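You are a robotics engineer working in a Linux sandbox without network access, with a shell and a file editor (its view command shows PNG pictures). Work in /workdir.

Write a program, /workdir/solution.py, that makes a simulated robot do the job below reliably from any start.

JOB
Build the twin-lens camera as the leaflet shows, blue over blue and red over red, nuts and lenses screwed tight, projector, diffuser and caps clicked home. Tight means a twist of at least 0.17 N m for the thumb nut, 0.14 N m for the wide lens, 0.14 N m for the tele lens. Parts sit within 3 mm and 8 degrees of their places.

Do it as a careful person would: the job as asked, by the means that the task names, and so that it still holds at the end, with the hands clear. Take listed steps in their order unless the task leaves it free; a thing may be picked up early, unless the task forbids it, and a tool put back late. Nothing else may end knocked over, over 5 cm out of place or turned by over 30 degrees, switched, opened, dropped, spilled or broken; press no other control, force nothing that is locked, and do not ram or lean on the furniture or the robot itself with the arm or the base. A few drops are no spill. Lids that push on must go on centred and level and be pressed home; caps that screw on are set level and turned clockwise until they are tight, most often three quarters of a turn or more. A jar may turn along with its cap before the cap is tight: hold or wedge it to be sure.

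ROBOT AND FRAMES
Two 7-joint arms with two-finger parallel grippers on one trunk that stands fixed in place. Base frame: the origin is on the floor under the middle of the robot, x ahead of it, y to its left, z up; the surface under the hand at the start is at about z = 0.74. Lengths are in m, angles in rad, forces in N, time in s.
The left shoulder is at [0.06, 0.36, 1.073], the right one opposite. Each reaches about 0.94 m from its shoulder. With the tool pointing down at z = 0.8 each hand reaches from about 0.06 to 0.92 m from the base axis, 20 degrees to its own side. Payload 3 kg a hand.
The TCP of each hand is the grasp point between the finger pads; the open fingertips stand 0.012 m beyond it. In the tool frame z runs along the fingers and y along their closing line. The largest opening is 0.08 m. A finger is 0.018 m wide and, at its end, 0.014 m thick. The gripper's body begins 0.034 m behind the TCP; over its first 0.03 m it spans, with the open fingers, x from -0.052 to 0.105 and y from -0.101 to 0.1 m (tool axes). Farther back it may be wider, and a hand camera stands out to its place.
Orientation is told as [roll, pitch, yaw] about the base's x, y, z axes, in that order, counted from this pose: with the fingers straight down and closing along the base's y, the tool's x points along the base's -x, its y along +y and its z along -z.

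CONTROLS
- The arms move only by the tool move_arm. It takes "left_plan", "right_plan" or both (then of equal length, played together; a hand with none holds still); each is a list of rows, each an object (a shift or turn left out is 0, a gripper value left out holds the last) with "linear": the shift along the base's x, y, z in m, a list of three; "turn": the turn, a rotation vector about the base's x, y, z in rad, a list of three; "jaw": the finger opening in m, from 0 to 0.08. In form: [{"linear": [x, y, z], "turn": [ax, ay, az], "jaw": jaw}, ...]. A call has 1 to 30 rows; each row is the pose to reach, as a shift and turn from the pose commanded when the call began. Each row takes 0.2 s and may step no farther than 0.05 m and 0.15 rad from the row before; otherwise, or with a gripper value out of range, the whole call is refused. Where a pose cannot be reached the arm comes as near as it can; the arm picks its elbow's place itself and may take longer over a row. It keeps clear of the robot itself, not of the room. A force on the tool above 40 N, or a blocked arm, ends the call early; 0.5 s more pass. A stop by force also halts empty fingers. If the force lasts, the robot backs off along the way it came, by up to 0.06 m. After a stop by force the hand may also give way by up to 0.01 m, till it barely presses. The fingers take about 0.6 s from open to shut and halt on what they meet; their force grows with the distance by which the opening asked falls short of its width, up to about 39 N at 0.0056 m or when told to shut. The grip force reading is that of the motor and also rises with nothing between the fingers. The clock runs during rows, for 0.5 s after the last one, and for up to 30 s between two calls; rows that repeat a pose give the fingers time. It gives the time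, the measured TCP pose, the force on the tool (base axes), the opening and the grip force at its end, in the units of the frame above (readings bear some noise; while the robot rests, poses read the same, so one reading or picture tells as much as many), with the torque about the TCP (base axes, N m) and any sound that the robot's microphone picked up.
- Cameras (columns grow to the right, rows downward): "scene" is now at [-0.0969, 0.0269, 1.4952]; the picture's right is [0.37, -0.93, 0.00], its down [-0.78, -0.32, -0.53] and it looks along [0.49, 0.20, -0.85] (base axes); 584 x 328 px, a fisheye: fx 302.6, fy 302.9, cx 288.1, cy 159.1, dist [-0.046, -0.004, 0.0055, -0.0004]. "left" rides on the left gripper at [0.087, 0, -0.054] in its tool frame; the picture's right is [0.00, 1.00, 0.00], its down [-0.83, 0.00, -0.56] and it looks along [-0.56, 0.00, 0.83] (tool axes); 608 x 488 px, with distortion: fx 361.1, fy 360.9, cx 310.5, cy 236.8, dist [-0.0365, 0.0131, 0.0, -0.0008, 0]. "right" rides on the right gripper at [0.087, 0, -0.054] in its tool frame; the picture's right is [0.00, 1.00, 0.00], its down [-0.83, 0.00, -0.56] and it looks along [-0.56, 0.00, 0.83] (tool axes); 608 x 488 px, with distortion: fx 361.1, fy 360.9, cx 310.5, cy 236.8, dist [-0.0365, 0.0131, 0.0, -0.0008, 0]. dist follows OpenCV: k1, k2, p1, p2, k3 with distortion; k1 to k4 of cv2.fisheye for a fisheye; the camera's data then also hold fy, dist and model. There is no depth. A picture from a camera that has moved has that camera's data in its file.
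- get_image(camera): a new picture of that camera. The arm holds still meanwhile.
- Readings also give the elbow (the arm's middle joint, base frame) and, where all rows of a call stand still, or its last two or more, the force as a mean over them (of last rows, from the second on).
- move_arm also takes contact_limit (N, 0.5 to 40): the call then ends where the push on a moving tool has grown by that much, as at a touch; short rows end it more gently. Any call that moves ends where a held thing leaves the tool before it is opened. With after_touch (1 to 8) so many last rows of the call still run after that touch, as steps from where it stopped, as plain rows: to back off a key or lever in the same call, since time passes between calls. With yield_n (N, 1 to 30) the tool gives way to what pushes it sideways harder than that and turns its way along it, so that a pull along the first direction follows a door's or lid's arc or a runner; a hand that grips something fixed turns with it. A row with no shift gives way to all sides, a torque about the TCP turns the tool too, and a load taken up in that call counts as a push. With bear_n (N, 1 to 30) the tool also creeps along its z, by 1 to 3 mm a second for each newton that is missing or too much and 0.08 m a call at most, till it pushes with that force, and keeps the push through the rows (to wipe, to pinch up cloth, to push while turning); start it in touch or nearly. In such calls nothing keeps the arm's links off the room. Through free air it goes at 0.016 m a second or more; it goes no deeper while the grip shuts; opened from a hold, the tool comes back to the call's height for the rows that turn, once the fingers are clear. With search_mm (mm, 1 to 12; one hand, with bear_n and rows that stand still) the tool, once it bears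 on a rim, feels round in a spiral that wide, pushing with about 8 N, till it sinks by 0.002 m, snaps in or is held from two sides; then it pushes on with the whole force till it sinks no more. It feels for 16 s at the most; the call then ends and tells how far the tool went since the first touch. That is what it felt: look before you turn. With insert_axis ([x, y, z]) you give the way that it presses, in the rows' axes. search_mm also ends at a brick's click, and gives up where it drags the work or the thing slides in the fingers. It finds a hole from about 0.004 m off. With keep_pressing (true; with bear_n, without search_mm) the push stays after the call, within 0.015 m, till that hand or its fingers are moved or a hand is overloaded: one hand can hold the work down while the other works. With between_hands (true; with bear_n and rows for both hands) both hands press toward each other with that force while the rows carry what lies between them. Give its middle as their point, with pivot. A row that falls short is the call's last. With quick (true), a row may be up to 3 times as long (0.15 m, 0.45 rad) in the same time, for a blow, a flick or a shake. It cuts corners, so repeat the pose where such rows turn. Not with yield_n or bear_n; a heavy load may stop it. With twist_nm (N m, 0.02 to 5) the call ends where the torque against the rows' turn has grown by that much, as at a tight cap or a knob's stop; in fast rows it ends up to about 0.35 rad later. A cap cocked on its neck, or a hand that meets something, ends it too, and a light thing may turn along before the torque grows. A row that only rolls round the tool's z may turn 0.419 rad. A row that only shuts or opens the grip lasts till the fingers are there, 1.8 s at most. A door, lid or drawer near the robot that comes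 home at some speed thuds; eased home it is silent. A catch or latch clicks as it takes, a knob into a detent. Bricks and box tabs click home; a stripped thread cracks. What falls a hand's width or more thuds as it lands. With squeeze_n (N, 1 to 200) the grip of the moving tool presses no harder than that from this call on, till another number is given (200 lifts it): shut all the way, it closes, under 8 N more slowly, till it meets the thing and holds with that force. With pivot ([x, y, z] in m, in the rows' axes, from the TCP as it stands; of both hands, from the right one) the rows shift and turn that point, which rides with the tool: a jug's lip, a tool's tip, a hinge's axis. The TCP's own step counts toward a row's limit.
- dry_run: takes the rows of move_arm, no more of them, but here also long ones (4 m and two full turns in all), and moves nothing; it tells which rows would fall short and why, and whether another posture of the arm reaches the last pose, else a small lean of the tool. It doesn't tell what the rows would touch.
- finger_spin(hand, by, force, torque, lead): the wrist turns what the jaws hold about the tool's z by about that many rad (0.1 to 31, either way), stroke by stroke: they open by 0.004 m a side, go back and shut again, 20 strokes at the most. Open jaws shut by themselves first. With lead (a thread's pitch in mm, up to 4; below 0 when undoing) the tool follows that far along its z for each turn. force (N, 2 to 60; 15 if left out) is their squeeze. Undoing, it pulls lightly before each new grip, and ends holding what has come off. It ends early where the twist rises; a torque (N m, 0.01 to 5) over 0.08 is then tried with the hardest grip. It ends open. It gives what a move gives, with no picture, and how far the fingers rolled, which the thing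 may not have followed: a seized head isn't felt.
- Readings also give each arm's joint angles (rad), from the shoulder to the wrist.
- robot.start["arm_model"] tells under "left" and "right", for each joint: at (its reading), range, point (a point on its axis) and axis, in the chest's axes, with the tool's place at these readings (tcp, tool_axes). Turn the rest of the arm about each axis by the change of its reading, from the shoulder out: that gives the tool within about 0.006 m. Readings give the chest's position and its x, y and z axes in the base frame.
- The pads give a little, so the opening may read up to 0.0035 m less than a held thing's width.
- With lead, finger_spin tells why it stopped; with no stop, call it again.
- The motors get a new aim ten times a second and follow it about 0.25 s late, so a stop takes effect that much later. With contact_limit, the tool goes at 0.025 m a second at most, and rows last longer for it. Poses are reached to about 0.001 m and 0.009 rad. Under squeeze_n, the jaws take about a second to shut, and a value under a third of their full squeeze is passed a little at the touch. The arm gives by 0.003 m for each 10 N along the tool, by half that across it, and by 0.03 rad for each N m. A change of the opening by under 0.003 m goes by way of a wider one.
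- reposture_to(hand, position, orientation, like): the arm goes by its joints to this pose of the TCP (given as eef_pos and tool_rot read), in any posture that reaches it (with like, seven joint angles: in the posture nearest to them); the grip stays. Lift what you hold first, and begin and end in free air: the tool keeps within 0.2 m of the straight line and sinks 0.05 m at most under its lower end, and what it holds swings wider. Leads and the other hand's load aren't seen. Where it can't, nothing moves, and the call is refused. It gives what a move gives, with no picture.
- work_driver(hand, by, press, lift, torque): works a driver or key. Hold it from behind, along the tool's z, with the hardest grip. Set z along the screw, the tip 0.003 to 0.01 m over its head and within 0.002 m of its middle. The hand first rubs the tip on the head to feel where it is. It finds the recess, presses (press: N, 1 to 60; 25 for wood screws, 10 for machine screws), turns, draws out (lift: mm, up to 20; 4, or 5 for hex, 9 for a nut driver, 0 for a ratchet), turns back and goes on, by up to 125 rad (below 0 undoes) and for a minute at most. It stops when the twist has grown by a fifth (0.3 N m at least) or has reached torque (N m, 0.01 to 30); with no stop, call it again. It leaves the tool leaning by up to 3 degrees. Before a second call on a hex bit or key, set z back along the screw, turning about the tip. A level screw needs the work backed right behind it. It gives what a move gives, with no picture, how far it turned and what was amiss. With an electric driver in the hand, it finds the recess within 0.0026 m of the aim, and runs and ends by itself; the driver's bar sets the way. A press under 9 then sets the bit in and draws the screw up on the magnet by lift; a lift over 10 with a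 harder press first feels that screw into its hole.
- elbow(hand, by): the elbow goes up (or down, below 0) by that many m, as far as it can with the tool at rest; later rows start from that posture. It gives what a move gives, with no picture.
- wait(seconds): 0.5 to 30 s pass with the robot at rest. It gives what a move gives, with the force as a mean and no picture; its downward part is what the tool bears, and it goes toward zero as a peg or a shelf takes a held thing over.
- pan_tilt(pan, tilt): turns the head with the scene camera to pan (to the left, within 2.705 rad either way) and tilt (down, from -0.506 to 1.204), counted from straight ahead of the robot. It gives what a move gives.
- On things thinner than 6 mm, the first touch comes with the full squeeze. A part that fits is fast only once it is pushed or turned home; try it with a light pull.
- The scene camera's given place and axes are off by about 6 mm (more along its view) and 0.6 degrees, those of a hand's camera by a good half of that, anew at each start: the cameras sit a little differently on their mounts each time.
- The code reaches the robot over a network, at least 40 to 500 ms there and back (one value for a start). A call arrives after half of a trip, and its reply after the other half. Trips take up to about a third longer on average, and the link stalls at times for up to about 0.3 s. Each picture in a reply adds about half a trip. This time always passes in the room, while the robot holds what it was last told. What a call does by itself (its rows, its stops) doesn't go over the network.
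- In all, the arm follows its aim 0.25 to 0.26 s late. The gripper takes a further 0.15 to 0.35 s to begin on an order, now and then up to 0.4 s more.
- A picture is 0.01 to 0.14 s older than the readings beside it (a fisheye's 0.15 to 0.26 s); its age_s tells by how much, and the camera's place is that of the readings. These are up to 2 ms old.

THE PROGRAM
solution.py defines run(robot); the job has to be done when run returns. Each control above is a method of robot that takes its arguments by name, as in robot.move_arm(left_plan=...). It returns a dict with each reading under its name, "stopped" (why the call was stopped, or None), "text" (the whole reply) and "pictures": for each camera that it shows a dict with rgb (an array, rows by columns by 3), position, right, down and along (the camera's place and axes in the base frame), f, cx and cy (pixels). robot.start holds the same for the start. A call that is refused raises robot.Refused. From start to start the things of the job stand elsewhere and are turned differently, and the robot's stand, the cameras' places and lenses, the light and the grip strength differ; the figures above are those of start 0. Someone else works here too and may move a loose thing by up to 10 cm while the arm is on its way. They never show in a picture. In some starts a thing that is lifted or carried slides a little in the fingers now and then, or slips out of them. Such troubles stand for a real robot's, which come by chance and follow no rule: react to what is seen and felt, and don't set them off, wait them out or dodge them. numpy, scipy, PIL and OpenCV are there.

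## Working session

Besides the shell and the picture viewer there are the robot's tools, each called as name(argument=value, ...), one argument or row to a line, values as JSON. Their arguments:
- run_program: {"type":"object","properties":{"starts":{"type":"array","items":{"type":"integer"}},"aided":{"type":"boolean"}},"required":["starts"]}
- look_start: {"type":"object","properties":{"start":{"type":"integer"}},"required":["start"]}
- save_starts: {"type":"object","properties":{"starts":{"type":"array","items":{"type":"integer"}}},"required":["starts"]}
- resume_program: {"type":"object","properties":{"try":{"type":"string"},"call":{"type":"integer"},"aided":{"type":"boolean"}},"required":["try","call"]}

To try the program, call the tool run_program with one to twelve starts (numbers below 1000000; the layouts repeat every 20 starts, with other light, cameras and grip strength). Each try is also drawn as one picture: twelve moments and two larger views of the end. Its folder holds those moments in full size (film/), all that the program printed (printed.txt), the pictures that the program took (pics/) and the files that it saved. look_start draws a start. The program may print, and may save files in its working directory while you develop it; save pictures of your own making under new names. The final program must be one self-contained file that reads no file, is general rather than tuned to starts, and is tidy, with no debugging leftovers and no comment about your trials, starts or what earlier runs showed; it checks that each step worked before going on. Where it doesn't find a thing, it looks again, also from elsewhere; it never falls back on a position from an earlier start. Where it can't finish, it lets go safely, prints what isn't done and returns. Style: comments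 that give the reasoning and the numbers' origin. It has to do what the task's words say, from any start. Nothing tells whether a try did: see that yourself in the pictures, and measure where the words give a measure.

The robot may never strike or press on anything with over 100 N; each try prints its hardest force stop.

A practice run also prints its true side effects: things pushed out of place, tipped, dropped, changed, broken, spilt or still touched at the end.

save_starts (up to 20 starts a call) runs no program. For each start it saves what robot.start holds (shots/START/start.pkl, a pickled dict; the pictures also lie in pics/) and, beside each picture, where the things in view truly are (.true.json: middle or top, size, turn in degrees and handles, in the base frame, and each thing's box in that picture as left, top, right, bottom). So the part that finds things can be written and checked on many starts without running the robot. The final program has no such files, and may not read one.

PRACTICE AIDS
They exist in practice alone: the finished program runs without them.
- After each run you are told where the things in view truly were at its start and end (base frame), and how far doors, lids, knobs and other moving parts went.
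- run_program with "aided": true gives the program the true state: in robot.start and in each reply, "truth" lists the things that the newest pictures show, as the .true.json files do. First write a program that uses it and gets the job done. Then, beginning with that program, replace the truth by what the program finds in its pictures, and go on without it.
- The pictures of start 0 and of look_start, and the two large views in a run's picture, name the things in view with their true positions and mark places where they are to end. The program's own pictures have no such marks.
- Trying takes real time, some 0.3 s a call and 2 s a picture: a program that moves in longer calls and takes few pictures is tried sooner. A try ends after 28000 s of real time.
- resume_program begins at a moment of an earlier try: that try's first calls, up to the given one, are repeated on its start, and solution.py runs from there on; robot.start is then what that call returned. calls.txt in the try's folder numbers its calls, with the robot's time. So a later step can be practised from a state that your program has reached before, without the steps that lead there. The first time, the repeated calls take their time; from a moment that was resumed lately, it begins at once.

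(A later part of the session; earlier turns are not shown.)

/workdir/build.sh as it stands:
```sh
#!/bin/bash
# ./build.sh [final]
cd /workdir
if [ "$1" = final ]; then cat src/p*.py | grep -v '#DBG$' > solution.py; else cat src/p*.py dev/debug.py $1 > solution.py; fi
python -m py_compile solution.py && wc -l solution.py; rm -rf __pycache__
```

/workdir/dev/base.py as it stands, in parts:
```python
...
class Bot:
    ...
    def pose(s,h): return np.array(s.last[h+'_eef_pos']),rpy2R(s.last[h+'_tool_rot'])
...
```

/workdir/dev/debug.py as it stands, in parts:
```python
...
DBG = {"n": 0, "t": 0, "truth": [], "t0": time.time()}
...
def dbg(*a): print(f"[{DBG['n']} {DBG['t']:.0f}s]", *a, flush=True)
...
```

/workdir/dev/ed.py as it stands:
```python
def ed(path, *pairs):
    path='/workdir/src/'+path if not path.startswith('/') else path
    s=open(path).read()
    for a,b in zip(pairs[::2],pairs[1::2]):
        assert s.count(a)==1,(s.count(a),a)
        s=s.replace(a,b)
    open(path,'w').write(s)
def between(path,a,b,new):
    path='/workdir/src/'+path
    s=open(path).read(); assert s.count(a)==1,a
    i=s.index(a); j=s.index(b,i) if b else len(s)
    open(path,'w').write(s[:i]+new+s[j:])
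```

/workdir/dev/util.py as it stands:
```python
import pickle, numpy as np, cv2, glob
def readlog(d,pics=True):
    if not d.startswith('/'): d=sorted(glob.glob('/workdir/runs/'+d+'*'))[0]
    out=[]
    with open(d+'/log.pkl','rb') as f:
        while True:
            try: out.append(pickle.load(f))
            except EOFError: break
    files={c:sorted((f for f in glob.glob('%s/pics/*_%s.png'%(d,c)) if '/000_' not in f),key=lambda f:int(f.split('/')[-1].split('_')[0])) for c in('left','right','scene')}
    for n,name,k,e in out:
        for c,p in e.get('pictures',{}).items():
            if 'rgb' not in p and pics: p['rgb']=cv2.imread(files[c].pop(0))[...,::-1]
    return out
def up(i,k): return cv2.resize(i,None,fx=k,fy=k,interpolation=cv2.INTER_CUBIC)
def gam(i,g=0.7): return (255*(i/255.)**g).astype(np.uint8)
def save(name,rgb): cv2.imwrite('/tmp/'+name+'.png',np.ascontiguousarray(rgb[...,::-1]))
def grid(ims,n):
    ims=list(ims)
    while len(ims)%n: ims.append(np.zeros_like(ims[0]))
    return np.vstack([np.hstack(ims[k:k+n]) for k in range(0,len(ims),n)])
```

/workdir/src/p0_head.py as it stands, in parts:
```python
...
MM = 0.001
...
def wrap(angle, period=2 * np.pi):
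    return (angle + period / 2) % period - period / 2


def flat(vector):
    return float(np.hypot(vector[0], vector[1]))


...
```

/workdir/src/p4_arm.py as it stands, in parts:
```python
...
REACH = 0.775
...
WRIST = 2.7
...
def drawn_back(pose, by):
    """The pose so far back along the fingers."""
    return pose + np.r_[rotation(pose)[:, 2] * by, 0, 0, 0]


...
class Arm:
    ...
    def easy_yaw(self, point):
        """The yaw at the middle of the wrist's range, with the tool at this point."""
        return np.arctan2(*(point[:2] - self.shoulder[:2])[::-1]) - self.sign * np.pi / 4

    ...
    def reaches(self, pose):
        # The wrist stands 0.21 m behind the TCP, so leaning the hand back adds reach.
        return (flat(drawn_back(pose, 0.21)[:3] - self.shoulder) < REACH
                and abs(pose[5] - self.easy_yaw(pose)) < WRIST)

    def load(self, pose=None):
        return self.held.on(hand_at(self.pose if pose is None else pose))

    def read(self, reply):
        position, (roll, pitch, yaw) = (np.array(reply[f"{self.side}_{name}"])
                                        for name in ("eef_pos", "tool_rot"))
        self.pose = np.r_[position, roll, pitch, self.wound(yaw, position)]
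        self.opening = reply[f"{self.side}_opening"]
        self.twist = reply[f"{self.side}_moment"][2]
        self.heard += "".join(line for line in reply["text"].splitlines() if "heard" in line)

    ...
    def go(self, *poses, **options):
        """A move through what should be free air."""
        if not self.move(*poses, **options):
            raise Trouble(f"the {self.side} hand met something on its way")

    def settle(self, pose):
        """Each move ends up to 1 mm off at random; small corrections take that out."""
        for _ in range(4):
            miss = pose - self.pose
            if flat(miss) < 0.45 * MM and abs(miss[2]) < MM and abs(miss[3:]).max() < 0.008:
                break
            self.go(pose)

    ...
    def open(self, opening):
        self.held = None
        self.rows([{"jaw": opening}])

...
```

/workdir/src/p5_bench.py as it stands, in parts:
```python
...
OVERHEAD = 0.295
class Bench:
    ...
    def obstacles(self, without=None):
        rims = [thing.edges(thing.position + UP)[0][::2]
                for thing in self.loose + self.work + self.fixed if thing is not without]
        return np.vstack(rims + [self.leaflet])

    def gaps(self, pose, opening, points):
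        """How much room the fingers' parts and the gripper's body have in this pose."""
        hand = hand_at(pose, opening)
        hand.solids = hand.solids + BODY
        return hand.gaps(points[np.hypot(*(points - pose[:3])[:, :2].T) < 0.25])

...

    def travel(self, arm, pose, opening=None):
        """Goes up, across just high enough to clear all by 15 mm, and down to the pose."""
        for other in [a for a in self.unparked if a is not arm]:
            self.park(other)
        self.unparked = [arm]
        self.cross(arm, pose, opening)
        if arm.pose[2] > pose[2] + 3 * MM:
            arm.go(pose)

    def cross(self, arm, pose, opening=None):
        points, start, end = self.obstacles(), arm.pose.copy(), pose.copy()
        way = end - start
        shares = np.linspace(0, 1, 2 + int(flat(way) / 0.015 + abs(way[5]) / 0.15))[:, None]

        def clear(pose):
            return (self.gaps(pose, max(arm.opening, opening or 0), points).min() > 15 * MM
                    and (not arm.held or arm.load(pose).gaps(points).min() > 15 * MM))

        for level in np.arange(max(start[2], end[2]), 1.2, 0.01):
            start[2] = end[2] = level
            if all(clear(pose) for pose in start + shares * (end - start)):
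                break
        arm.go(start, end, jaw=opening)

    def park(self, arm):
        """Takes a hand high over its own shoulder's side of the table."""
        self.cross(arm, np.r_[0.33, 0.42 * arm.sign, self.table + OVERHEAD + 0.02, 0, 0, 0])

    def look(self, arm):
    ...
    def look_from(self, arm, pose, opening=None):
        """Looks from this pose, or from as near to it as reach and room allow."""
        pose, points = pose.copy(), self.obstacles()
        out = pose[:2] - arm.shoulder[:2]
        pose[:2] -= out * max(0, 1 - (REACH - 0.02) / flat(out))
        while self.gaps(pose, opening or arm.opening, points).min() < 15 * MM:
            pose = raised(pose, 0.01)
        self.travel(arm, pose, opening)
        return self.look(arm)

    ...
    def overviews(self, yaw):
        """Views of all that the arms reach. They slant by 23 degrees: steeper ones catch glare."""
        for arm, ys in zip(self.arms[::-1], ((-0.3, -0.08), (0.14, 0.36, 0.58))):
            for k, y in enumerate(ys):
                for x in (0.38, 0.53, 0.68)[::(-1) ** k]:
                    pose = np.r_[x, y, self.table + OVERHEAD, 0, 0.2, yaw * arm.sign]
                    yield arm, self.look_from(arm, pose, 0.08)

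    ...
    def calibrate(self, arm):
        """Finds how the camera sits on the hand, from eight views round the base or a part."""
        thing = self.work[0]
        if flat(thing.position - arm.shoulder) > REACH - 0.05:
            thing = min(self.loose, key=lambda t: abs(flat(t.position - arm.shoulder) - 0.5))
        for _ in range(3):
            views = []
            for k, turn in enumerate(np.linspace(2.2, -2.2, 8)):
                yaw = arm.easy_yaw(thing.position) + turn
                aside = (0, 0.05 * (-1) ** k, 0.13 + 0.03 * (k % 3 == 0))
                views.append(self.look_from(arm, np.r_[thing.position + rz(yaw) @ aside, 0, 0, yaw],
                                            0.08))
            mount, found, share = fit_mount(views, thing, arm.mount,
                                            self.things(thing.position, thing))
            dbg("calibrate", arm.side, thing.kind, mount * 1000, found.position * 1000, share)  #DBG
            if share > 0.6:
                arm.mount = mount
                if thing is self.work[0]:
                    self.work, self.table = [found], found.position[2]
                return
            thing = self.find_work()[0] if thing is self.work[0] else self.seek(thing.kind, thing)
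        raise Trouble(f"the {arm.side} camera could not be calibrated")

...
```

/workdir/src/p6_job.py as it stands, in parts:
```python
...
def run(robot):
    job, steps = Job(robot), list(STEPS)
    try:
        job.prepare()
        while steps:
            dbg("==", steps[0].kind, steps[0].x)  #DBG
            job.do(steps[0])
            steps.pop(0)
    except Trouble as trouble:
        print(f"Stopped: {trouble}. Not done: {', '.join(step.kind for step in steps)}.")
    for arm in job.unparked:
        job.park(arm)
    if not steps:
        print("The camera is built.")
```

View /workdir/runs/016_start118/film.png

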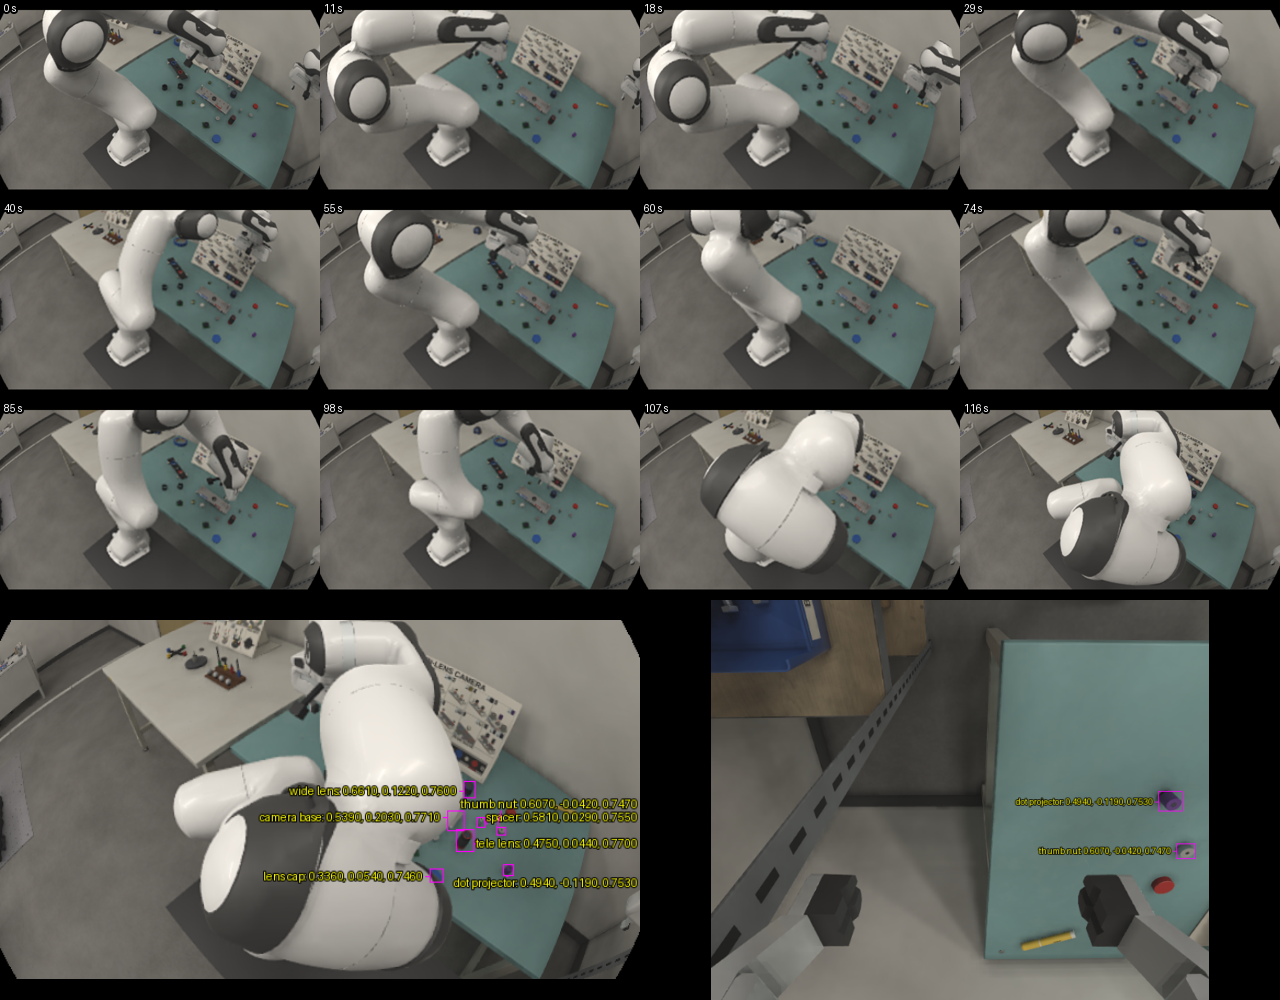

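```bash
cd /workdir/dev && python - <<'EOF'
from vis import *
np.set_printoptions(precision=2)
def swivel(e,h):
    s=np.array([.06,.36 if h=='left' else -.36,1.073]); p=np.array(e[h+'_eef_pos']); el=np.array(e[h+'_elbow'])
    out=(p-s)*[1,1,0]; out/=np.linalg.norm(out); return round(float(np.cross(out,el-s)[2]),3)
for n,name,k,e in readlog('016',False):
    if name=='move_arm' and 'left_plan' in k: print(n,e['time_s'],e['left_eef_pos'],e['left_tool_rot'],e['left_elbow'],swivel(e,'left'),e['left_joint angles'])
import pickle
for lay in range(20):
    s=pickle.load(open('/workdir/shots/%d/start.pkl'%lay,'rb'))
    print(lay,s['left_eef_pos'],s['left_tool_rot'],swivel(s,'left'),s['right_eef_pos'],s['right_tool_rot'],s['right_elbow'],swivel(s,'right'))
for r in ('011',):
    print([swivel(e,'left') for n,name,k,e in readlog(r,False) if 'left_elbow' in e][::4])
EOF
```

```text
1 1.6 [0.3287, 0.4212, 1.0581] [-0.004, -0.003, 0.0] [-0.1446, 0.3554, 1.3306] 0.041 [-0.084, -0.923, -0.136, 2.866, -0.112, 1.194, -0.126]
23 28.8 [0.3779, 0.1374, 1.0573] [0.005, 0.206, 0.0] [0.0091, 0.3469, 1.3962] -0.04 [0.223, -0.384, 0.318, 2.459, 0.225, 1.243, 0.414]
24 29.5 [0.3812, 0.1393, 1.0337] [0.0, 0.195, -0.002] [0.0188, 0.344, 1.3967] -0.037 [0.22, -0.358, 0.323, 2.501, 0.225, 1.164, 0.405]
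27 34.3 [0.5293, 0.1397, 1.0357] [0.004, 0.204, -0.002] [0.1511, 0.3253, 1.3809] 0.007 [0.14, 0.058, 0.278, 2.063, 0.068, 1.213, 0.386]
30 39.1 [0.6821, 0.1387, 1.0316] [-0.003, 0.203, -0.002] [0.2778, 0.3112, 1.3097] 0.027 [0.145, 0.513, 0.229, 1.429, -0.038, 1.4, 0.367]
33 43.9 [0.6801, 0.3615, 1.0367] [-0.007, 0.201, -0.002] [0.2537, 0.3676, 1.3407] 0.007 [-0.101, 0.37, 0.113, 1.621, -0.033, 1.353, 0.017]
36 49.4 [0.5325, 0.3639, 1.0352] [0.0, 0.197, 0.005] [0.1186, 0.3578, 1.3959] -0.003 [-0.115, -0.073, 0.106, 2.215, 0.007, 1.197, -0.009]
39 53.9 [0.3804, 0.3571, 1.0368] [0.002, 0.203, -0.002] [-0.0342, 0.3428, 1.385] -0.018 [-0.089, -0.553, 0.093, 2.665, 0.047, 1.23, -0.037]
42 58.4 [0.3795, 0.581, 1.0402] [-0.004, 0.199, 0.006] [0.0205, 0.3652, 1.3961] 0.027 [-0.321, -0.356, -0.229, 2.492, -0.19, 1.18, -0.435]
43 59.2 [0.3805, 0.5792, 1.0331] [0.002, 0.199, -0.004] [0.024, 0.3676, 1.397] 0.027 [-0.318, -0.349, -0.227, 2.506, -0.194, 1.157, -0.433]
46 63.7 [0.529, 0.5817, 1.0347] [0.002, 0.199, -0.004] [0.1539, 0.399, 1.3813] -0.005 [-0.241, 0.052, -0.176, 2.07, -0.077, 1.203, -0.386]
49 67.8 [0.6777, 0.5816, 1.0336] [0.0, 0.201, 0.005] [0.2736, 0.4197, 1.3136] -0.016 [-0.22, 0.489, -0.136, 1.452, -0.003, 1.395, -0.339]
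52 73.6 [0.493, 0.2196, 1.038] [0.002, 0.002, 1.092] [0.0616, 0.346, 1.3992] -0.013 [0.127, -0.239, 0.18, 2.421, 0.054, 0.958, 1.365]
53 75.0 [0.4938, 0.2268, 0.8961] [0.002, 0.002, 1.092] [0.1467, 0.3375, 1.3847] 0.004 [0.11, 0.037, 0.187, 2.55, -0.009, 0.559, 1.396]
56 78.0 [0.5584, 0.1545, 0.8958] [0.0, -0.001, 0.464] [0.2095, 0.3188, 1.3599] 0.019 [0.136, 0.246, 0.251, 2.26, -0.103, 0.644, 0.927]
57 78.8 [0.56, 0.1579, 0.8714] [-0.004, -0.003, 0.468] [0.2258, 0.3149, 1.3529] 0.02 [0.141, 0.298, 0.236, 2.264, -0.126, 0.586, 0.939]
60 81.8 [0.5452, 0.2532, 0.8707] [0.002, 0.002, -0.164] [0.2029, 0.3511, 1.367] 0.022 [-0.079, 0.206, 0.284, 2.41, -0.115, 0.538, 0.134]
63 84.8 [0.5026, 0.1635, 0.9001] [0.002, 0.0, -0.792] [0.1678, 0.328, 1.3795] 0.014 [-0.016, 0.108, 0.428, 2.45, -0.082, 0.593, -0.314]
66 87.8 [0.5846, 0.21, 0.9] [-0.003, -0.005, -1.429] [0.2194, 0.3531, 1.3571] 0.037 [-0.195, 0.276, 0.471, 2.231, -0.19, 0.674, -1.019]
67 88.6 [0.586, 0.2106, 0.8719] [0.002, 0.007, -1.417] [0.2367, 0.3557, 1.3452] 0.044 [-0.166, 0.34, 0.435, 2.227, -0.258, 0.621, -0.958]
70 91.6 [0.4918, 0.2224, 0.8693] [0.0, 0.002, -2.049] [0.1766, 0.3496, 1.381] 0.025 [-0.318, 0.127, 0.604, 2.555, -0.159, 0.485, -1.627]
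73 94.7 [0.5597, 0.1557, 0.9004] [0.002, -0.002, -2.686] [0.2225, 0.353, 1.3558] 0.055 [-0.272, 0.291, 0.656, 2.25, -0.279, 0.677, -2.105]
76 97.9 [0.5459, 0.2515, 0.901] [0.0, 0.0, 2.979] [0.1873, 0.3707, 1.3725] 0.038 [-0.536, 0.176, 0.742, 2.4, -0.204, 0.621, -2.939]
77 98.8 [0.5439, 0.2539, 0.8688] [0.0, -0.001, 2.979] [0.2127, 0.3833, 1.3635] 0.055 [-0.497, 0.262, 0.684, 2.407, -0.316, 0.555, -2.862]
80 106.9 [0.3884, 0.3719, 1.055] [0.001, -0.002, -0.894] [-0.0371, 0.1561, 1.3106] -0.2 [-0.866, -0.934, 0.747, 2.71, 0.609, 1.272, -1.459]
81 108.9 [0.3305, 0.4186, 1.0536] [-0.003, 0.002, 0.002] [-0.0279, 0.0992, 1.2486] -0.236 [-1.047, -1.182, 0.721, 2.819, 0.665, 1.435, -0.833]
0 [0.5329, 0.321, 1.0294] [0.0, 0.0, 0.0] -0.005 [0.5196, -0.1011, 0.995] [0.0, 0.0, 0.0] [0.1416, -0.3143, 1.3884] -0.0
1 [0.6209, 0.3065, 1.0473] [0.0, 0.0, 0.0] 0.003 [0.4884, -0.2869, 1.0776] [0.0, 0.0, 0.0] [0.0283, -0.356, 1.3974] 0.009
2 [0.562, 0.3991, 1.0103] [0.0, 0.0, 0.0] -0.001 [0.6172, -0.2217, 1.0044] [0.0, 0.0, 0.0] [0.185, -0.3285, 1.3733] 0.0
3 [0.6325, 0.1232, 1.031] [0.0, 0.0, 0.0] 0.006 [0.6168, -0.3234, 1.0142] [0.0, 0.0, 0.0] [0.1723, -0.3515, 1.3832] 0.001
4 [0.533, 0.3052, 1.0416] [0.0, 0.0, 0.0] -0.003 [0.4831, -0.0465, 1.0008] [0.0, 0.0, 0.0] [0.1333, -0.3053, 1.386] 0.0
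5 [0.5333, 0.3895, 1.0117] [0.0, 0.0, 0.0] -0.003 [0.5221, -0.1447, 1.0858] [0.0, 0.0, 0.0] [0.0986, -0.3365, 1.394] 0.005
6 [0.4931, 0.2683, 1.0796] [0.0, 0.0, 0.0] -0.012 [0.5548, -0.1817, 1.0774] [0.0, 0.0, 0.0] [0.116, -0.3381, 1.3947] 0.002
7 [0.5154, 0.2854, 1.0251] [0.0, 0.001, 0.0] -0.005 [0.5528, -0.2195, 1.0441] [0.0, 0.0, 0.002] [0.1164, -0.341, 1.3922] 0.003
8 [0.5527, 0.1926, 1.0352] [0.0, 0.0, 0.0] -0.001 [0.5228, -0.3222, 1.0807] [0.0, 0.0, 0.0] [0.0606, -0.3562, 1.3985] 0.004
9 [0.6359, 0.1989, 1.0714] [0.0, 0.0, 0.0] 0.003 [0.5793, -0.3692, 1.0097] [0.0, 0.0, 0.0] [0.1382, -0.3585, 1.3916] 0.003
10 [0.5138, 0.3518, 1.0159] [0.0, 0.0, 0.0] 0.0 [0.6326, -0.2052, 1.0179] [0.0, 0.0, 0.0] [0.1955, -0.3241, 1.3697] -0.001
11 [0.5674, 0.2207, 1.0678] [0.0, 0.0, 0.0] -0.002 [0.6212, -0.2643, 1.0133] [0.0, 0.0, 0.0] [0.1816, -0.3451, 1.3747] -0.006
12 [0.6005, 0.1104, 1.0045] [0.0, 0.0, 0.0] 0.005 [0.5554, -0.4064, 1.024] [0.0, 0.0, 0.0] [0.113, -0.3654, 1.3939] -0.0
13 [0.6096, 0.2519, 1.0875] [0.0, 0.0, 0.001] -0.0 [0.577, -0.2425, 1.0058] [0.0, 0.0, 0.0] [0.1481, -0.3413, 1.3886] -0.001
14 [0.5998, 0.3217, 1.0645] [0.0, 0.0, 0.0] -0.001 [0.6341, -0.142, 1.0805] [0.0, 0.0, 0.0] [0.1934, -0.3107, 1.3686] -0.001
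15 [0.6261, 0.1636, 1.0315] [0.0, 0.0, 0.0] 0.01 [0.5172, -0.3281, 0.9835] [0.0, 0.0, 0.0] [0.0947, -0.3563, 1.3991] 0.001
16 [0.5361, 0.0386, 1.0878] [0.0, 0.0, 0.0] 0.002 [0.4776, -0.3304, 1.0171] [0.0, 0.0, 0.0] [0.0397, -0.3572, 1.4009] 0.004
17 [0.4602, 0.382, 1.0405] [0.0, 0.0, 0.0] -0.001 [0.4817, -0.0577, 1.0283] [0.0, 0.0, 0.0] [0.117, -0.3182, 1.392] 0.001
18 [0.4806, 0.2962, 1.0366] [0.0, 0.0, 0.0] -0.011 [0.569, -0.1457, 1.0492] [0.0, 0.0, 0.0] [0.1456, -0.3227, 1.3865] 0.001
19 [0.6046, 0.3097, 0.9956] [0.0, 0.0, 0.0] 0.002 [0.5646, -0.1591, 1.0354] [0.0, 0.0, 0.0] [0.1447, -0.3285, 1.3865] -0.002
[-0.012, 0.037, 0.039, 0.04, 0.008, 0.026, 0.03, 0.014, 0.016, 0.019, 0.015, 0.046, 0.047, 0.054, 0.012, 0.023, 0.014, 0.04, 0.043, 0.038, -0.005, 0.048, -0.002, 0.031, 0.12, 0.04, 0.045, 0.046, 0.041, 0.068, 0.066, 0.161, 0.02, 0.027, 0.024, 0.028, 0.024, 0.029, 0.008, 0.014, 0.015, 0.016, 0.006, 0.019, 0.019, 0.021, 0.048, 0.052, 0.052, 0.02, 0.042, 0.041, 0.041]
```

```bash
cd /workdir/dev && python - <<'EOF'
from ed import *
ed('p4_arm.py','''        # The wrist stands 0.21 m behind the TCP, so leaning the hand back adds reach.
        return (flat(drawn_back(pose, 0.21)[:3] - self.shoulder) < REACH
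                and abs(pose[5] - self.easy_yaw(pose)) < WRIST)
''','''        # The wrist stands 0.21 m behind the TCP, so leaning the hand back adds reach. Over 0.2 m
        # past the robot's middle it would meet the other, parked hand.
        return (flat(drawn_back(pose, 0.21)[:3] - self.shoulder) < REACH
                and pose[1] * self.sign > -0.2 and abs(pose[5] - self.easy_yaw(pose)) < WRIST)
''','''        self.twist = reply''','''        self.elbow = np.array(reply[f"{self.side}_elbow"])
        self.twist = reply''',
'''    def settle(''','''    def tuck_elbow(self):
        """Wide turns of the wrist walk the elbow sideways, where it could meet the room."""
        out = self.pose[:3] - self.shoulder
        if abs(np.cross(out, self.elbow - self.shoulder)[2]) > 0.07 * flat(out):
            dbg("  elbow", self.elbow * 1000, self.pose[:3] * 1000)  #DBG
            self.read(self.robot.elbow(hand=self.side, by=0.2))
            dbg("  elbow", self.elbow * 1000, self.pose[:3] * 1000)  #DBG

    def settle(''')
ed('p5_bench.py','''        arm.go(start, end, jaw=opening)
''','''        arm.go(start, end, jaw=opening)
        arm.tuck_elbow()
''','''        """Takes a hand high over its own shoulder's side of the table."""
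        self.cross(arm, np.r_[0.33, 0.42 * arm.sign, self.table + OVERHEAD + 0.02, 0, 0, 0])
''','''        """Takes a hand up in front of its own shoulder, with its slim side to the other arm."""
        self.cross(arm, np.r_[0.5, 0.38 * arm.sign, self.table + 0.36, 0, 0, -arm.sign * np.pi / 2])
''','''        pose[:2] -= out * max(0, 1 - (REACH - 0.02) / flat(out))
''','''        # Drawn in closer than 0.35 m, an arm throws its elbow out behind.
        pose[:2] = arm.shoulder[:2] + out * np.clip(flat(out), 0.35, REACH - 0.02) / flat(out)
''','(0.38, 0.53, 0.68)','(0.42, 0.55, 0.68)')
EOF
cd .. && ./build.sh
```

```text
1427 solution.py
```

run_program(
  starts=[118],
  aided=true,
)

```text
start 118: the program crashed; ended at 192 s after 128 calls; force stops 0; side effects: none; picture: runs/017_start118/film.png
truly, at the start (base frame, m): camera base middle [0.539, 0.203, 0.771], turned -94.0 degrees; sensor board middle [0.384, 0.341, 0.747], turned 41.0 degrees; filter cell middle [0.442, 0.286, 0.747], turned 167.0 degrees; light baffle middle [0.483, 0.415, 0.751], turned 138.0 degrees; spacer middle [0.581, 0.029, 0.755], turned 154.0 degrees; sensor board middle [0.367, 0.145, 0.747], turned 134.0 degrees; filter cell middle [0.647, 0.296, 0.747], turned -17.0 degrees; light baffle middle [0.409, 0.478, 0.751], turned -75.0 degrees; spacer middle [0.702, 0.176, 0.755], turned -136.0 degrees; front plate middle [0.596, 0.532, 0.759], turned -115.0 degrees; thumb nut middle [0.441, 0.116, 0.747], turned -1.0 degrees; thumb nut middle [0.607, -0.042, 0.747], turned -27.0 degrees; dot projector middle [0.494, -0.119, 0.753], turned -67.0 degrees; diffuser middle [0.457, 0.232, 0.749], turned -66.0 degrees; wide lens middle [0.661, 0.122, 0.76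], turned -178.0 degrees; lens cap middle [0.336, 0.054, 0.746], turned 124.0 degrees
truly, at the end (base frame, m): camera base middle [0.539, 0.203, 0.771], turned -94.0 degrees; sensor board middle [0.384, 0.341, 0.747], turned 41.0 degrees; filter cell middle [0.442, 0.286, 0.747], turned 167.0 degrees; light baffle middle [0.483, 0.415, 0.751], turned 138.0 degrees; spacer middle [0.581, 0.029, 0.755], turned 154.0 degrees; sensor board middle [0.367, 0.145, 0.747], turned 134.0 degrees; filter cell middle [0.647, 0.296, 0.747], turned -17.0 degrees; light baffle middle [0.409, 0.478, 0.751], turned -75.0 degrees; spacer middle [0.702, 0.176, 0.755], turned -136.0 degrees; front plate middle [0.596, 0.532, 0.759], turned -115.0 degrees; thumb nut middle [0.441, 0.116, 0.747], turned -1.0 degrees; thumb nut middle [0.607, -0.042, 0.747], turned -27.0 degrees; dot projector middle [0.494, -0.119, 0.753], turned -67.0 degrees; diffuser middle [0.457, 0.232, 0.749], turned -66.0 degrees; wide lens middle [0.661, 0.122, 0.76], turned -178.0 degrees; lens cap middle [0.336, 0.054, 0.746], turned 124.0 degrees
on its way
[113 171s]   STOP stopped in row 3 (right hand): the arm was blocked (upper arm on something outside); the commanded pose is now the measured one [ 359.5  -89.3 1143.1   -0.2    0.4    4. ]
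board: the right hand met something on its way
[116 175s]   STOP stopped in row 4 (right hand): the arm was blocked (upper arm on something outside); the commanded pose is now the measured one [ 369.2 -109.1 1191.9   -0.3    0.6    9.7]
board: the right hand met something on its way
[119 180s]   STOP stopped in row 3 (right hand): the arm was blocked (upper arm on something outside); the commanded pose is now the measured one [ 378.1 -122.3 1234.3   -0.5    0.7   13.8]
board: the right hand met something on its way
[122 184s]   STOP stopped in row 4 (right hand): the arm was blocked (upper arm on something outside); the commanded pose is now the measured one [ 386.3 -138.4 1272.3   -0.4    1.    18.8]
board: the right hand met something on its way
[125 189s]   STOP stopped in row 4 (right hand): the arm was blocked (upper arm on something outside); the commanded pose is now the measured one [ 398.4 -158.  1300.7   -0.5    1.1   25.3]
board: the right hand met something on its way
Stopped: the right hand met something on its way. Not done: board, board, filter, filter, baffle, baffle, projector, spacer, spacer, plate, nut, nut, diffuser, wide, tele, blue cap, red cap.
[128 192s]   STOP stopped in row 4 (right hand): the arm was blocked (upper arm on something outside); the commanded pose is now the measured one [ 408.9 -180.  1324.4   -0.7    1.5   31.7]
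Traceback (most recent call last):
  File "solution.py", line 1426, in run
    _run(Log(robot))
    ~~~~^^^^^^^^^^^^
  File "solution.py", line 1380, in run
    job.park(arm)
    ~~~~~~~~^^^^^
  File "solution.py", line 883, in park
    self.cross(arm, np.r_[0.5, 0.38 * arm.sign, self.table + 0.36, 0, 0, -arm.sign * np.pi / 2])
    ~~~~~~~~~~^^^^^^^^^^^^^^^^^^^^^^^^^^^^^^^^^^^^^^^^^^^^^^^^^^^^^^^^^^^^^^^^^^^^^^^^^^^^^^^^^^
  File "solution.py", line 878, in cross
    arm.go(start, end, jaw=opening)
    ~~~~~~^^^^^^^^^^^^^^^^^^^^^^^^^
  File "solution.py", line 756, in go
    raise Trouble(f"the {self.side} hand met something on its way")
<run_path>.Trouble: the right hand met something on its way
```

```bash
cd /workdir/dev && head -50 ../runs/017*/printed.txt; cat > joints.py <<'EOF'
from vis import *
import sys
np.set_printoptions(precision=2)
h=sys.argv[2]; lo,hi=int(sys.argv[3]),int(sys.argv[4])
for n,name,k,e in readlog(sys.argv[1],False):
    if lo<=n<=hi and (name=='move_arm' and h+'_plan' in k or k.get('hand')==h): print(n,e['time_s'],name[:4],len(k.get(h+'_plan',[])),{a:b for a,b in k.items() if 'plan' not in a} or '',e[h+'_eef_pos'],e[h+'_tool_rot'],'el',e[h+'_elbow'],e[h+'_joint angles'],'F',e[h+'_ft_force'],e[h+'_moment'][2],e[h+'_opening'],(e['stopped'] or '')[:70])
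EOF
python joints.py 017 right 0 113
```

```text
[79 102s] calibrate left base [ -1.1 -40.4 -90.6  -3.2   4.2   2.5] [538.9 202.4 739.7] 0.807733619763695
[80 108s]   elbow [  38.2  275.6 1390.4] [ 501.1  377.8 1099.9]
[81 109s]   elbow [  35.7  299.7 1393.1] [ 501.2  377.8 1100.8]
[109 142s] calibrate right blue cap [ -1.5 -40.6 -95.8  -5.8  -1.1  -0.9] [335.6  54.3 739.8] 0.8955650929899857
[109 142s]   stock base [538.9 202.4 739.7] -94 [0.9, 0.87, 0.87, 0.86]
[109 142s]   stock plate [596.3 531.5 753.7] -115 [0.96, 0.96, 0.95, 0.95, 0.94, 0.94, 0.9, 0.86, 0.86, 0.83, 0.82, 0.8]
[109 142s]   stock nut [609.3 -43.5 739.7] 0 [1.0, 1.0, 0.99, 0.99, 0.99, 0.98, 0.98, 0.97, 0.97, 0.96, 0.95]
[109 142s]   stock spacer [582.6  28.7 739.7] 0 [0.98, 0.98, 0.95, 0.94, 0.93, 0.91, 0.89, 0.86]
[109 142s]   stock filter [648.  294.8 739.7] 0 [0.98, 0.92, 0.91, 0.9, 0.9, 0.88, 0.87, 0.87, 0.85]
[109 142s]   stock red cap [700.9 -46.5 739.7] 0 [0.97, 0.96, 0.95, 0.94, 0.93, 0.92, 0.9]
[109 142s]   stock nut [440.8 115.  739.7] 0 [1.0, 0.99, 0.98, 0.97, 0.97, 0.95]
[109 142s]   stock spacer [701.4 175.5 739.7] 0 [0.93, 0.93, 0.92, 0.92, 0.9, 0.86, 0.81]
[109 142s]   stock wide [661.4 120.9 739.7] 0 [0.91, 0.91, 0.9, 0.89, 0.89, 0.86, 0.82]
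[109 142s]   stock projector [ 494.9 -119.8  739.7] 0 [0.96, 0.93, 0.93, 0.92, 0.88, 0.84]
[109 142s]   stock baffle [482.8 414.  739.7] 0 [0.96, 0.95, 0.93, 0.91, 0.9]
[109 142s]   stock diffuser [456.8 231.8 739.7] 0 [1.0, 1.0, 0.99, 0.99]
[109 142s]   stock filter [442.8 285.6 739.7] 0 [0.96, 0.93, 0.89, 0.89, 0.84]
[109 142s]   stock tele [474.8  43.  739.7] 0 [0.91, 0.88, 0.88, 0.87]
[109 142s]   stock board [369.1 144.3 739.7] -46 [0.91, 0.9, 0.84]
[109 142s]   stock blue cap [336.7  53.8 739.7] 0 [0.99, 0.99]
[109 142s]   stock baffle [408.8 477.6 739.7] 0 [0.91, 0.89]
[109 142s]   stock board [383.5 340.2 739.7] 42 [0.9, 0.89]
[109 142s]   wrong [(0.86, 'diffuser'), (0.74, 'spacer'), (0.87, 'diffuser'), (0.88, 'diffuser'), (0.75, 'nut'), (0.85, 'diffuser'), (0.79, 'diffuser'), (0.85, 'diffuser'), (0.88, 'diffuser'), (0.77, 'nut'), (0.77, 'nut'), (0.77, 'nut'), (0.81, 'nut'), (0.87, 'diffuser'), (0.79, 'nut'), (0.72, 'nut'), (0.83, 'diffuser'), (0.73, 'diffuser'), (0.82, 'nut'), (0.86, 'diffuser'), (0.79, 'nut'), (0.87, 'diffuser')] leaflet [[747.3  88.1 739.7]
 [732.7 507.9 739.7]]
[109 142s] == board -50
[110 165s]   STOP stopped in row 11 (right hand): the arm was blocked (upper arm on something outside); the commanded pose is now the measured one [ 353.5  -75.6 1096.8    0.2    0.2   -0.1]
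board: the right hand met something on its way
[113 171s]   STOP stopped in row 3 (right hand): the arm was blocked (upper arm on something outside); the commanded pose is now the measured one [ 359.5  -89.3 1143.1   -0.2    0.4    4. ]
board: the right hand met something on its way
[116 175s]   STOP stopped in row 4 (right hand): the arm was blocked (upper arm on something outside); the commanded pose is now the measured one [ 369.2 -109.1 1191.9   -0.3    0.6    9.7]
board: the right hand met something on its way
[119 180s]   STOP stopped in row 3 (right hand): the arm was blocked (upper arm on something outside); the commanded pose is now the measured one [ 378.1 -122.3 1234.3   -0.5    0.7   13.8]
board: the right hand met something on its way
[122 184s]   STOP stopped in row 4 (right hand): the arm was blocked (upper arm on something outside); the commanded pose is now the measured one [ 386.3 -138.4 1272.3   -0.4    1.    18.8]
board: the right hand met something on its way
[125 189s]   STOP stopped in row 4 (right hand): the arm was blocked (upper arm on something outside); the commanded pose is now the measured one [ 398.4 -158.  1300.7   -0.5    1.1   25.3]
board: the right hand met something on its way
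Stopped: the right hand met something on its way. Not done: board, board, filter, filter, baffle, baffle, projector, spacer, spacer, plate, nut, nut, diffuser, wide, tele, blue cap, red cap.
[128 192s]   STOP stopped in row 4 (right hand): the arm was blocked (upper arm on something outside); the commanded pose is now the measured one [ 408.9 -180.  1324.4   -0.7    1.5   31.7]
Traceback (most recent call last):
  File "solution.py", line 1426, in run
    _run(Log(robot))
    ~~~~^^^^^^^^^^^^
  File "solution.py", line 1380, in run
    job.park(arm)
    ~~~~~~~~^^^^^
2 5.5 move 6  [0.42, -0.2993, 1.0873] [-0.002, 0.197, 0.0] el [-0.0045, -0.3727, 1.3923] [0.157, -0.456, -0.005, 2.457, 0.028, 1.333, 0.145] F [0.2, -0.2, -0.7] -0.06 0.0799 
3 6.5 move 2  [0.4196, -0.3, 1.0359] [0.003, 0.206, 0.001] el [0.0163, -0.3673, 1.3952] [0.157, -0.398, -0.007, 2.545, 0.033, 1.199, 0.134] F [0.8, -0.6, 1.5] 0.01 0.0799 
6 9.2 move 4  [0.5494, -0.2977, 1.0386] [-0.003, 0.203, 0.0] el [0.1372, -0.3527, 1.388] [0.141, -0.012, -0.023, 2.135, 0.023, 1.22, 0.108] F [0.4, -0.1, 0.9] -0.01 0.0799 
7 10.0 move 1  [0.5493, -0.3013, 1.0349] [0.003, 0.194, 0.002] el [0.1365, -0.3529, 1.3886] [0.136, -0.017, -0.026, 2.152, 0.026, 1.199, 0.098] F [-0.2, -0.2, -0.1] 0.01 0.0799 
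10 12.7 move 4  [0.6812, -0.2981, 1.0361] [-0.001, 0.204, -0.003] el [0.2516, -0.3381, 1.3363] [0.12, 0.386, -0.031, 1.597, 0.03, 1.363, 0.084] F [0.1, 0.3, 0.5] 0.0 0.0799 
13 15.8 move 6  [0.6788, -0.0831, 1.0353] [-0.005, 0.2, -0.005] el [0.2841, -0.2724, 1.2958] [0.344, 0.567, 0.077, 1.319, 0.037, 1.442, 0.408] F [-0.2, 0.3, -0.7] 0.02 0.0799 
16 19.8 move 4  [0.5513, -0.0808, 1.0343] [-0.002, 0.194, 0.003] el [0.1844, -0.302, 1.3674] [0.379, 0.183, 0.117, 1.899, 0.072, 1.232, 0.463] F [0.4, 1.0, 0.7] -0.01 0.0799 
19 23.3 move 4  [0.4219, -0.0816, 1.0365] [0.002, 0.201, 0.002] el [0.0871, -0.3325, 1.3957] [0.429, -0.141, 0.178, 2.295, 0.152, 1.157, 0.529] F [0.2, 0.0, 1.1] 0.01 0.0799 
22 28.8 move 15  [0.4964, -0.3784, 1.0963] [0.0, -0.002, 1.571] el [0.0266, -0.4083, 1.3944] [0.396, -0.387, -0.403, 2.379, -0.162, 1.127, -1.48] F [-0.1, 0.0, -0.2] 0.0 0.0799 
82 114.6 move 20  [0.3749, 0.0218, 1.0984] [0.0, 0.002, -2.311] el [0.0842, -0.3465, 1.3981] [1.086, -0.183, -0.195, 2.201, -0.038, 1.119, -3.06] F [-0.8, -0.3, -0.7] 0.04 0.0799 
83 116.3 move 5  [0.369, 0.0217, 0.8987] [0.0, 0.0, -2.312] el [0.1285, -0.2649, 1.3786] [1.058, 0.119, -0.164, 2.428, 0.035, 0.595, -3.107] F [0.0, 0.0, -0.6] -0.01 0.0799 
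86 119.3 move 6  [0.3271, 0.1021, 0.9002] [0.007, -0.003, -2.944] el [0.1235, -0.2241, 1.3635] [1.255, 0.223, -0.206, 2.272, 0.072, 0.658, -2.342] F [0.5, -0.2, 0.3] 0.02 0.0799 
87 120.2 move 1  [0.3263, 0.1031, 0.8694] [-0.007, 0.0, -2.941] el [0.1315, -0.2092, 1.3525] [1.236, 0.286, -0.183, 2.285, 0.105, 0.572, -2.37] F [0.1, 0.3, -1.2] 0.0 0.0799 
90 123.3 move 6  [0.3129, 0.009, 0.8722] [0.002, -0.004, 2.71] el [0.1129, -0.2646, 1.3824] [1.26, 0.087, -0.284, 2.574, 0.058, 0.487, -1.782] F [0.1, -0.3, 0.4] -0.02 0.0799 
93 126.3 move 6  [0.378, 0.0808, 0.8975] [-0.002, 0.0, 2.08] el [0.1286, -0.2157, 1.3601] [1.318, 0.264, -0.368, 2.243, 0.152, 0.658, -1.241] F [-0.3, 0.0, 0.3] 0.0 0.0799 
96 129.3 move 6  [0.286, 0.0597, 0.8982] [0.0, 0.004, 1.454] el [0.1024, -0.2576, 1.3791] [1.475, 0.093, -0.391, 2.473, 0.061, 0.586, -0.421] F [-0.7, 0.3, 1.3] 0.04 0.0799 
97 130.2 move 1  [0.2849, 0.0613, 0.8697] [-0.003, -0.002, 1.456] el [0.1032, -0.2353, 1.3732] [1.461, 0.168, -0.367, 2.48, 0.119, 0.506, -0.461] F [0.0, 0.0, -0.3] 0.01 0.0799 
100 133.2 move 6  [0.3721, 0.0196, 0.8705] [0.007, 0.0, 0.824] el [0.1201, -0.2275, 1.3667] [1.44, 0.22, -0.536, 2.424, 0.234, 0.539, -0.112] F [-0.2, 0.5, 1.3] -0.03 0.0799 
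103 136.4 move 6  [0.3256, 0.1054, 0.8986] [-0.002, 0.0, 0.201] el [0.0947, -0.2058, 1.3589] [1.637, 0.271, -0.579, 2.265, 0.239, 0.663, 0.682] F [-1.0, 0.2, -0.2] 0.01 0.0799 
106 139.4 move 6  [0.3123, 0.0108, 0.8988] [-0.002, 0.003, -0.429] el [0.1058, -0.2846, 1.3876] [1.695, 0.019, -0.719, 2.567, 0.03, 0.56, 1.379] F [0.3, -0.2, 1.2] 0.01 0.0799 
107 140.9 move 1  [0.3153, 0.0098, 0.871] [0.004, -0.007, -0.432] el [0.0995, -0.2543, 1.3767] [1.681, 0.117, -0.689, 2.573, 0.148, 0.478, 1.295] F [-0.2, -0.5, -0.4] -0.02 0.0799 
110 165.3 move 22  [0.3535, -0.0756, 1.0968] [0.004, 0.003, -0.002] el [0.1055, -0.4787, 1.3735] [1.517, -0.574, -0.661, 2.445, -0.361, 1.192, 1.079] F [0.2, 0.4, 0.6] -0.02 0.0799 stopped in row 11 (right hand): the arm was blocked (upper arm on some
111 166.1 move 1  [0.3534, -0.0756, 1.0967] [0.004, 0.003, -0.002] el [0.1055, -0.4787, 1.3735] [1.518, -0.574, -0.661, 2.445, -0.361, 1.192, 1.079] F [0.0, 0.0, -0.6] -0.01 0.0799 
112 167.6 move 5  [0.3547, -0.0762, 1.1461] [0.004, 0.003, -0.002] el [0.0996, -0.4814, 1.3747] [1.501, -0.59, -0.609, 2.339, -0.33, 1.318, 1.063] F [0.2, 0.5, 0.6] 0.02 0.0799 
113 170.6 move 14  [0.3595, -0.0893, 1.1431] [-0.004, 0.007, 0.07] el [0.0844, -0.4803, 1.376] [1.41, -0.583, -0.56, 2.356, -0.304, 1.312, 0.939] F [0.6, -0.4, 0.9] -0.01 0.0799 stopped in row 3 (right hand): the arm was blocked (upper arm on somet
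```

```bash
cd /workdir/dev && python - <<'EOF'
from ed import *
ed('p4_arm.py','''        self.elbow = np.array(reply[f"{self.side}_elbow"])
''','''        self.joints = np.array(reply[f"{self.side}_joint angles"])
''')
between('p4_arm.py','    def tuck_elbow','    def settle(','''    def unwind(self):
        """Turns of the hand wind joints 1 and 3 against each other, and the elbow then swings
        out sideways, where it may meet the room. This brings it back over the shoulder."""
        first, second, third, fourth, _, sixth, last = self.joints
        if abs(third) > 0.35 and abs(last + self.sign * np.pi / 4) < WRIST - 0.2:
            before = self.pose  #DBG
            try:
                self.read(self.robot.reposture_to(
                    hand=self.side, position=self.pose[:3].tolist(),
                    orientation=wrap(self.pose[3:]).tolist(),
                    like=[first + third, second, 0, fourth, 0, sixth, last]))
            except self.robot.Refused:
                dbg("  unwind refused")  #DBG
                pass
            dbg("  unwind", self.side, round(third, 2), "->", self.joints[2], (self.pose - before) * 1000)  #DBG

''')
between('p5_bench.py','    def travel(','    def park(','''    def travel(self, arm, pose, opening=None):
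        """Takes one hand to the pose, with the other one out of its way."""
        for other in [a for a in self.unparked if a is not arm]:
            self.park(other)
        self.unparked = [arm]
        self.cross(arm, pose, opening)
        if arm.pose[2] > pose[2] + 3 * MM:
            arm.go(pose)

    def cross(self, arm, pose, opening=None):
        """Goes to the pose, or to above it, just high enough to clear everything by 15 mm."""
        points, start, end = self.obstacles(), arm.pose.copy(), pose.copy()
        way = end - start
        shares = np.linspace(0, 1, 2 + int(flat(way) / 0.015 + abs(way[5]) / 0.15))[:, None]

        def clear(pose):
            return (self.gaps(pose, max(arm.opening, opening or 0), points).min() > 15 * MM
                    and (not arm.held or arm.load(pose).gaps(points).min() > 15 * MM))

        for level in np.arange(min(start[2], end[2]), 1.2, 0.01):
            start[2], end[2] = max(start[2], level), max(end[2], level)
            if all(clear(pose) for pose in start + shares * (end - start)):
                break
        arm.go(start, end, jaw=opening)
        arm.unwind()

''')
ed('p5_bench.py','np.r_[0.5, 0.38 * arm.sign, self.table + 0.36,','np.r_[0.6, 0.38 * arm.sign, self.table + 0.34,','arm.shoulder) - 0.5))','arm.shoulder) - 0.62))')
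ed('p6_job.py','''    for arm in job.unparked:
        job.park(arm)
''','''    try:
        for arm in job.unparked:
            job.park(arm)
    except Trouble as trouble:
        print(f"The hands are not parked: {trouble}.")
''')
EOF
cd .. && ./build.sh
```

```text
1439 solution.py
```

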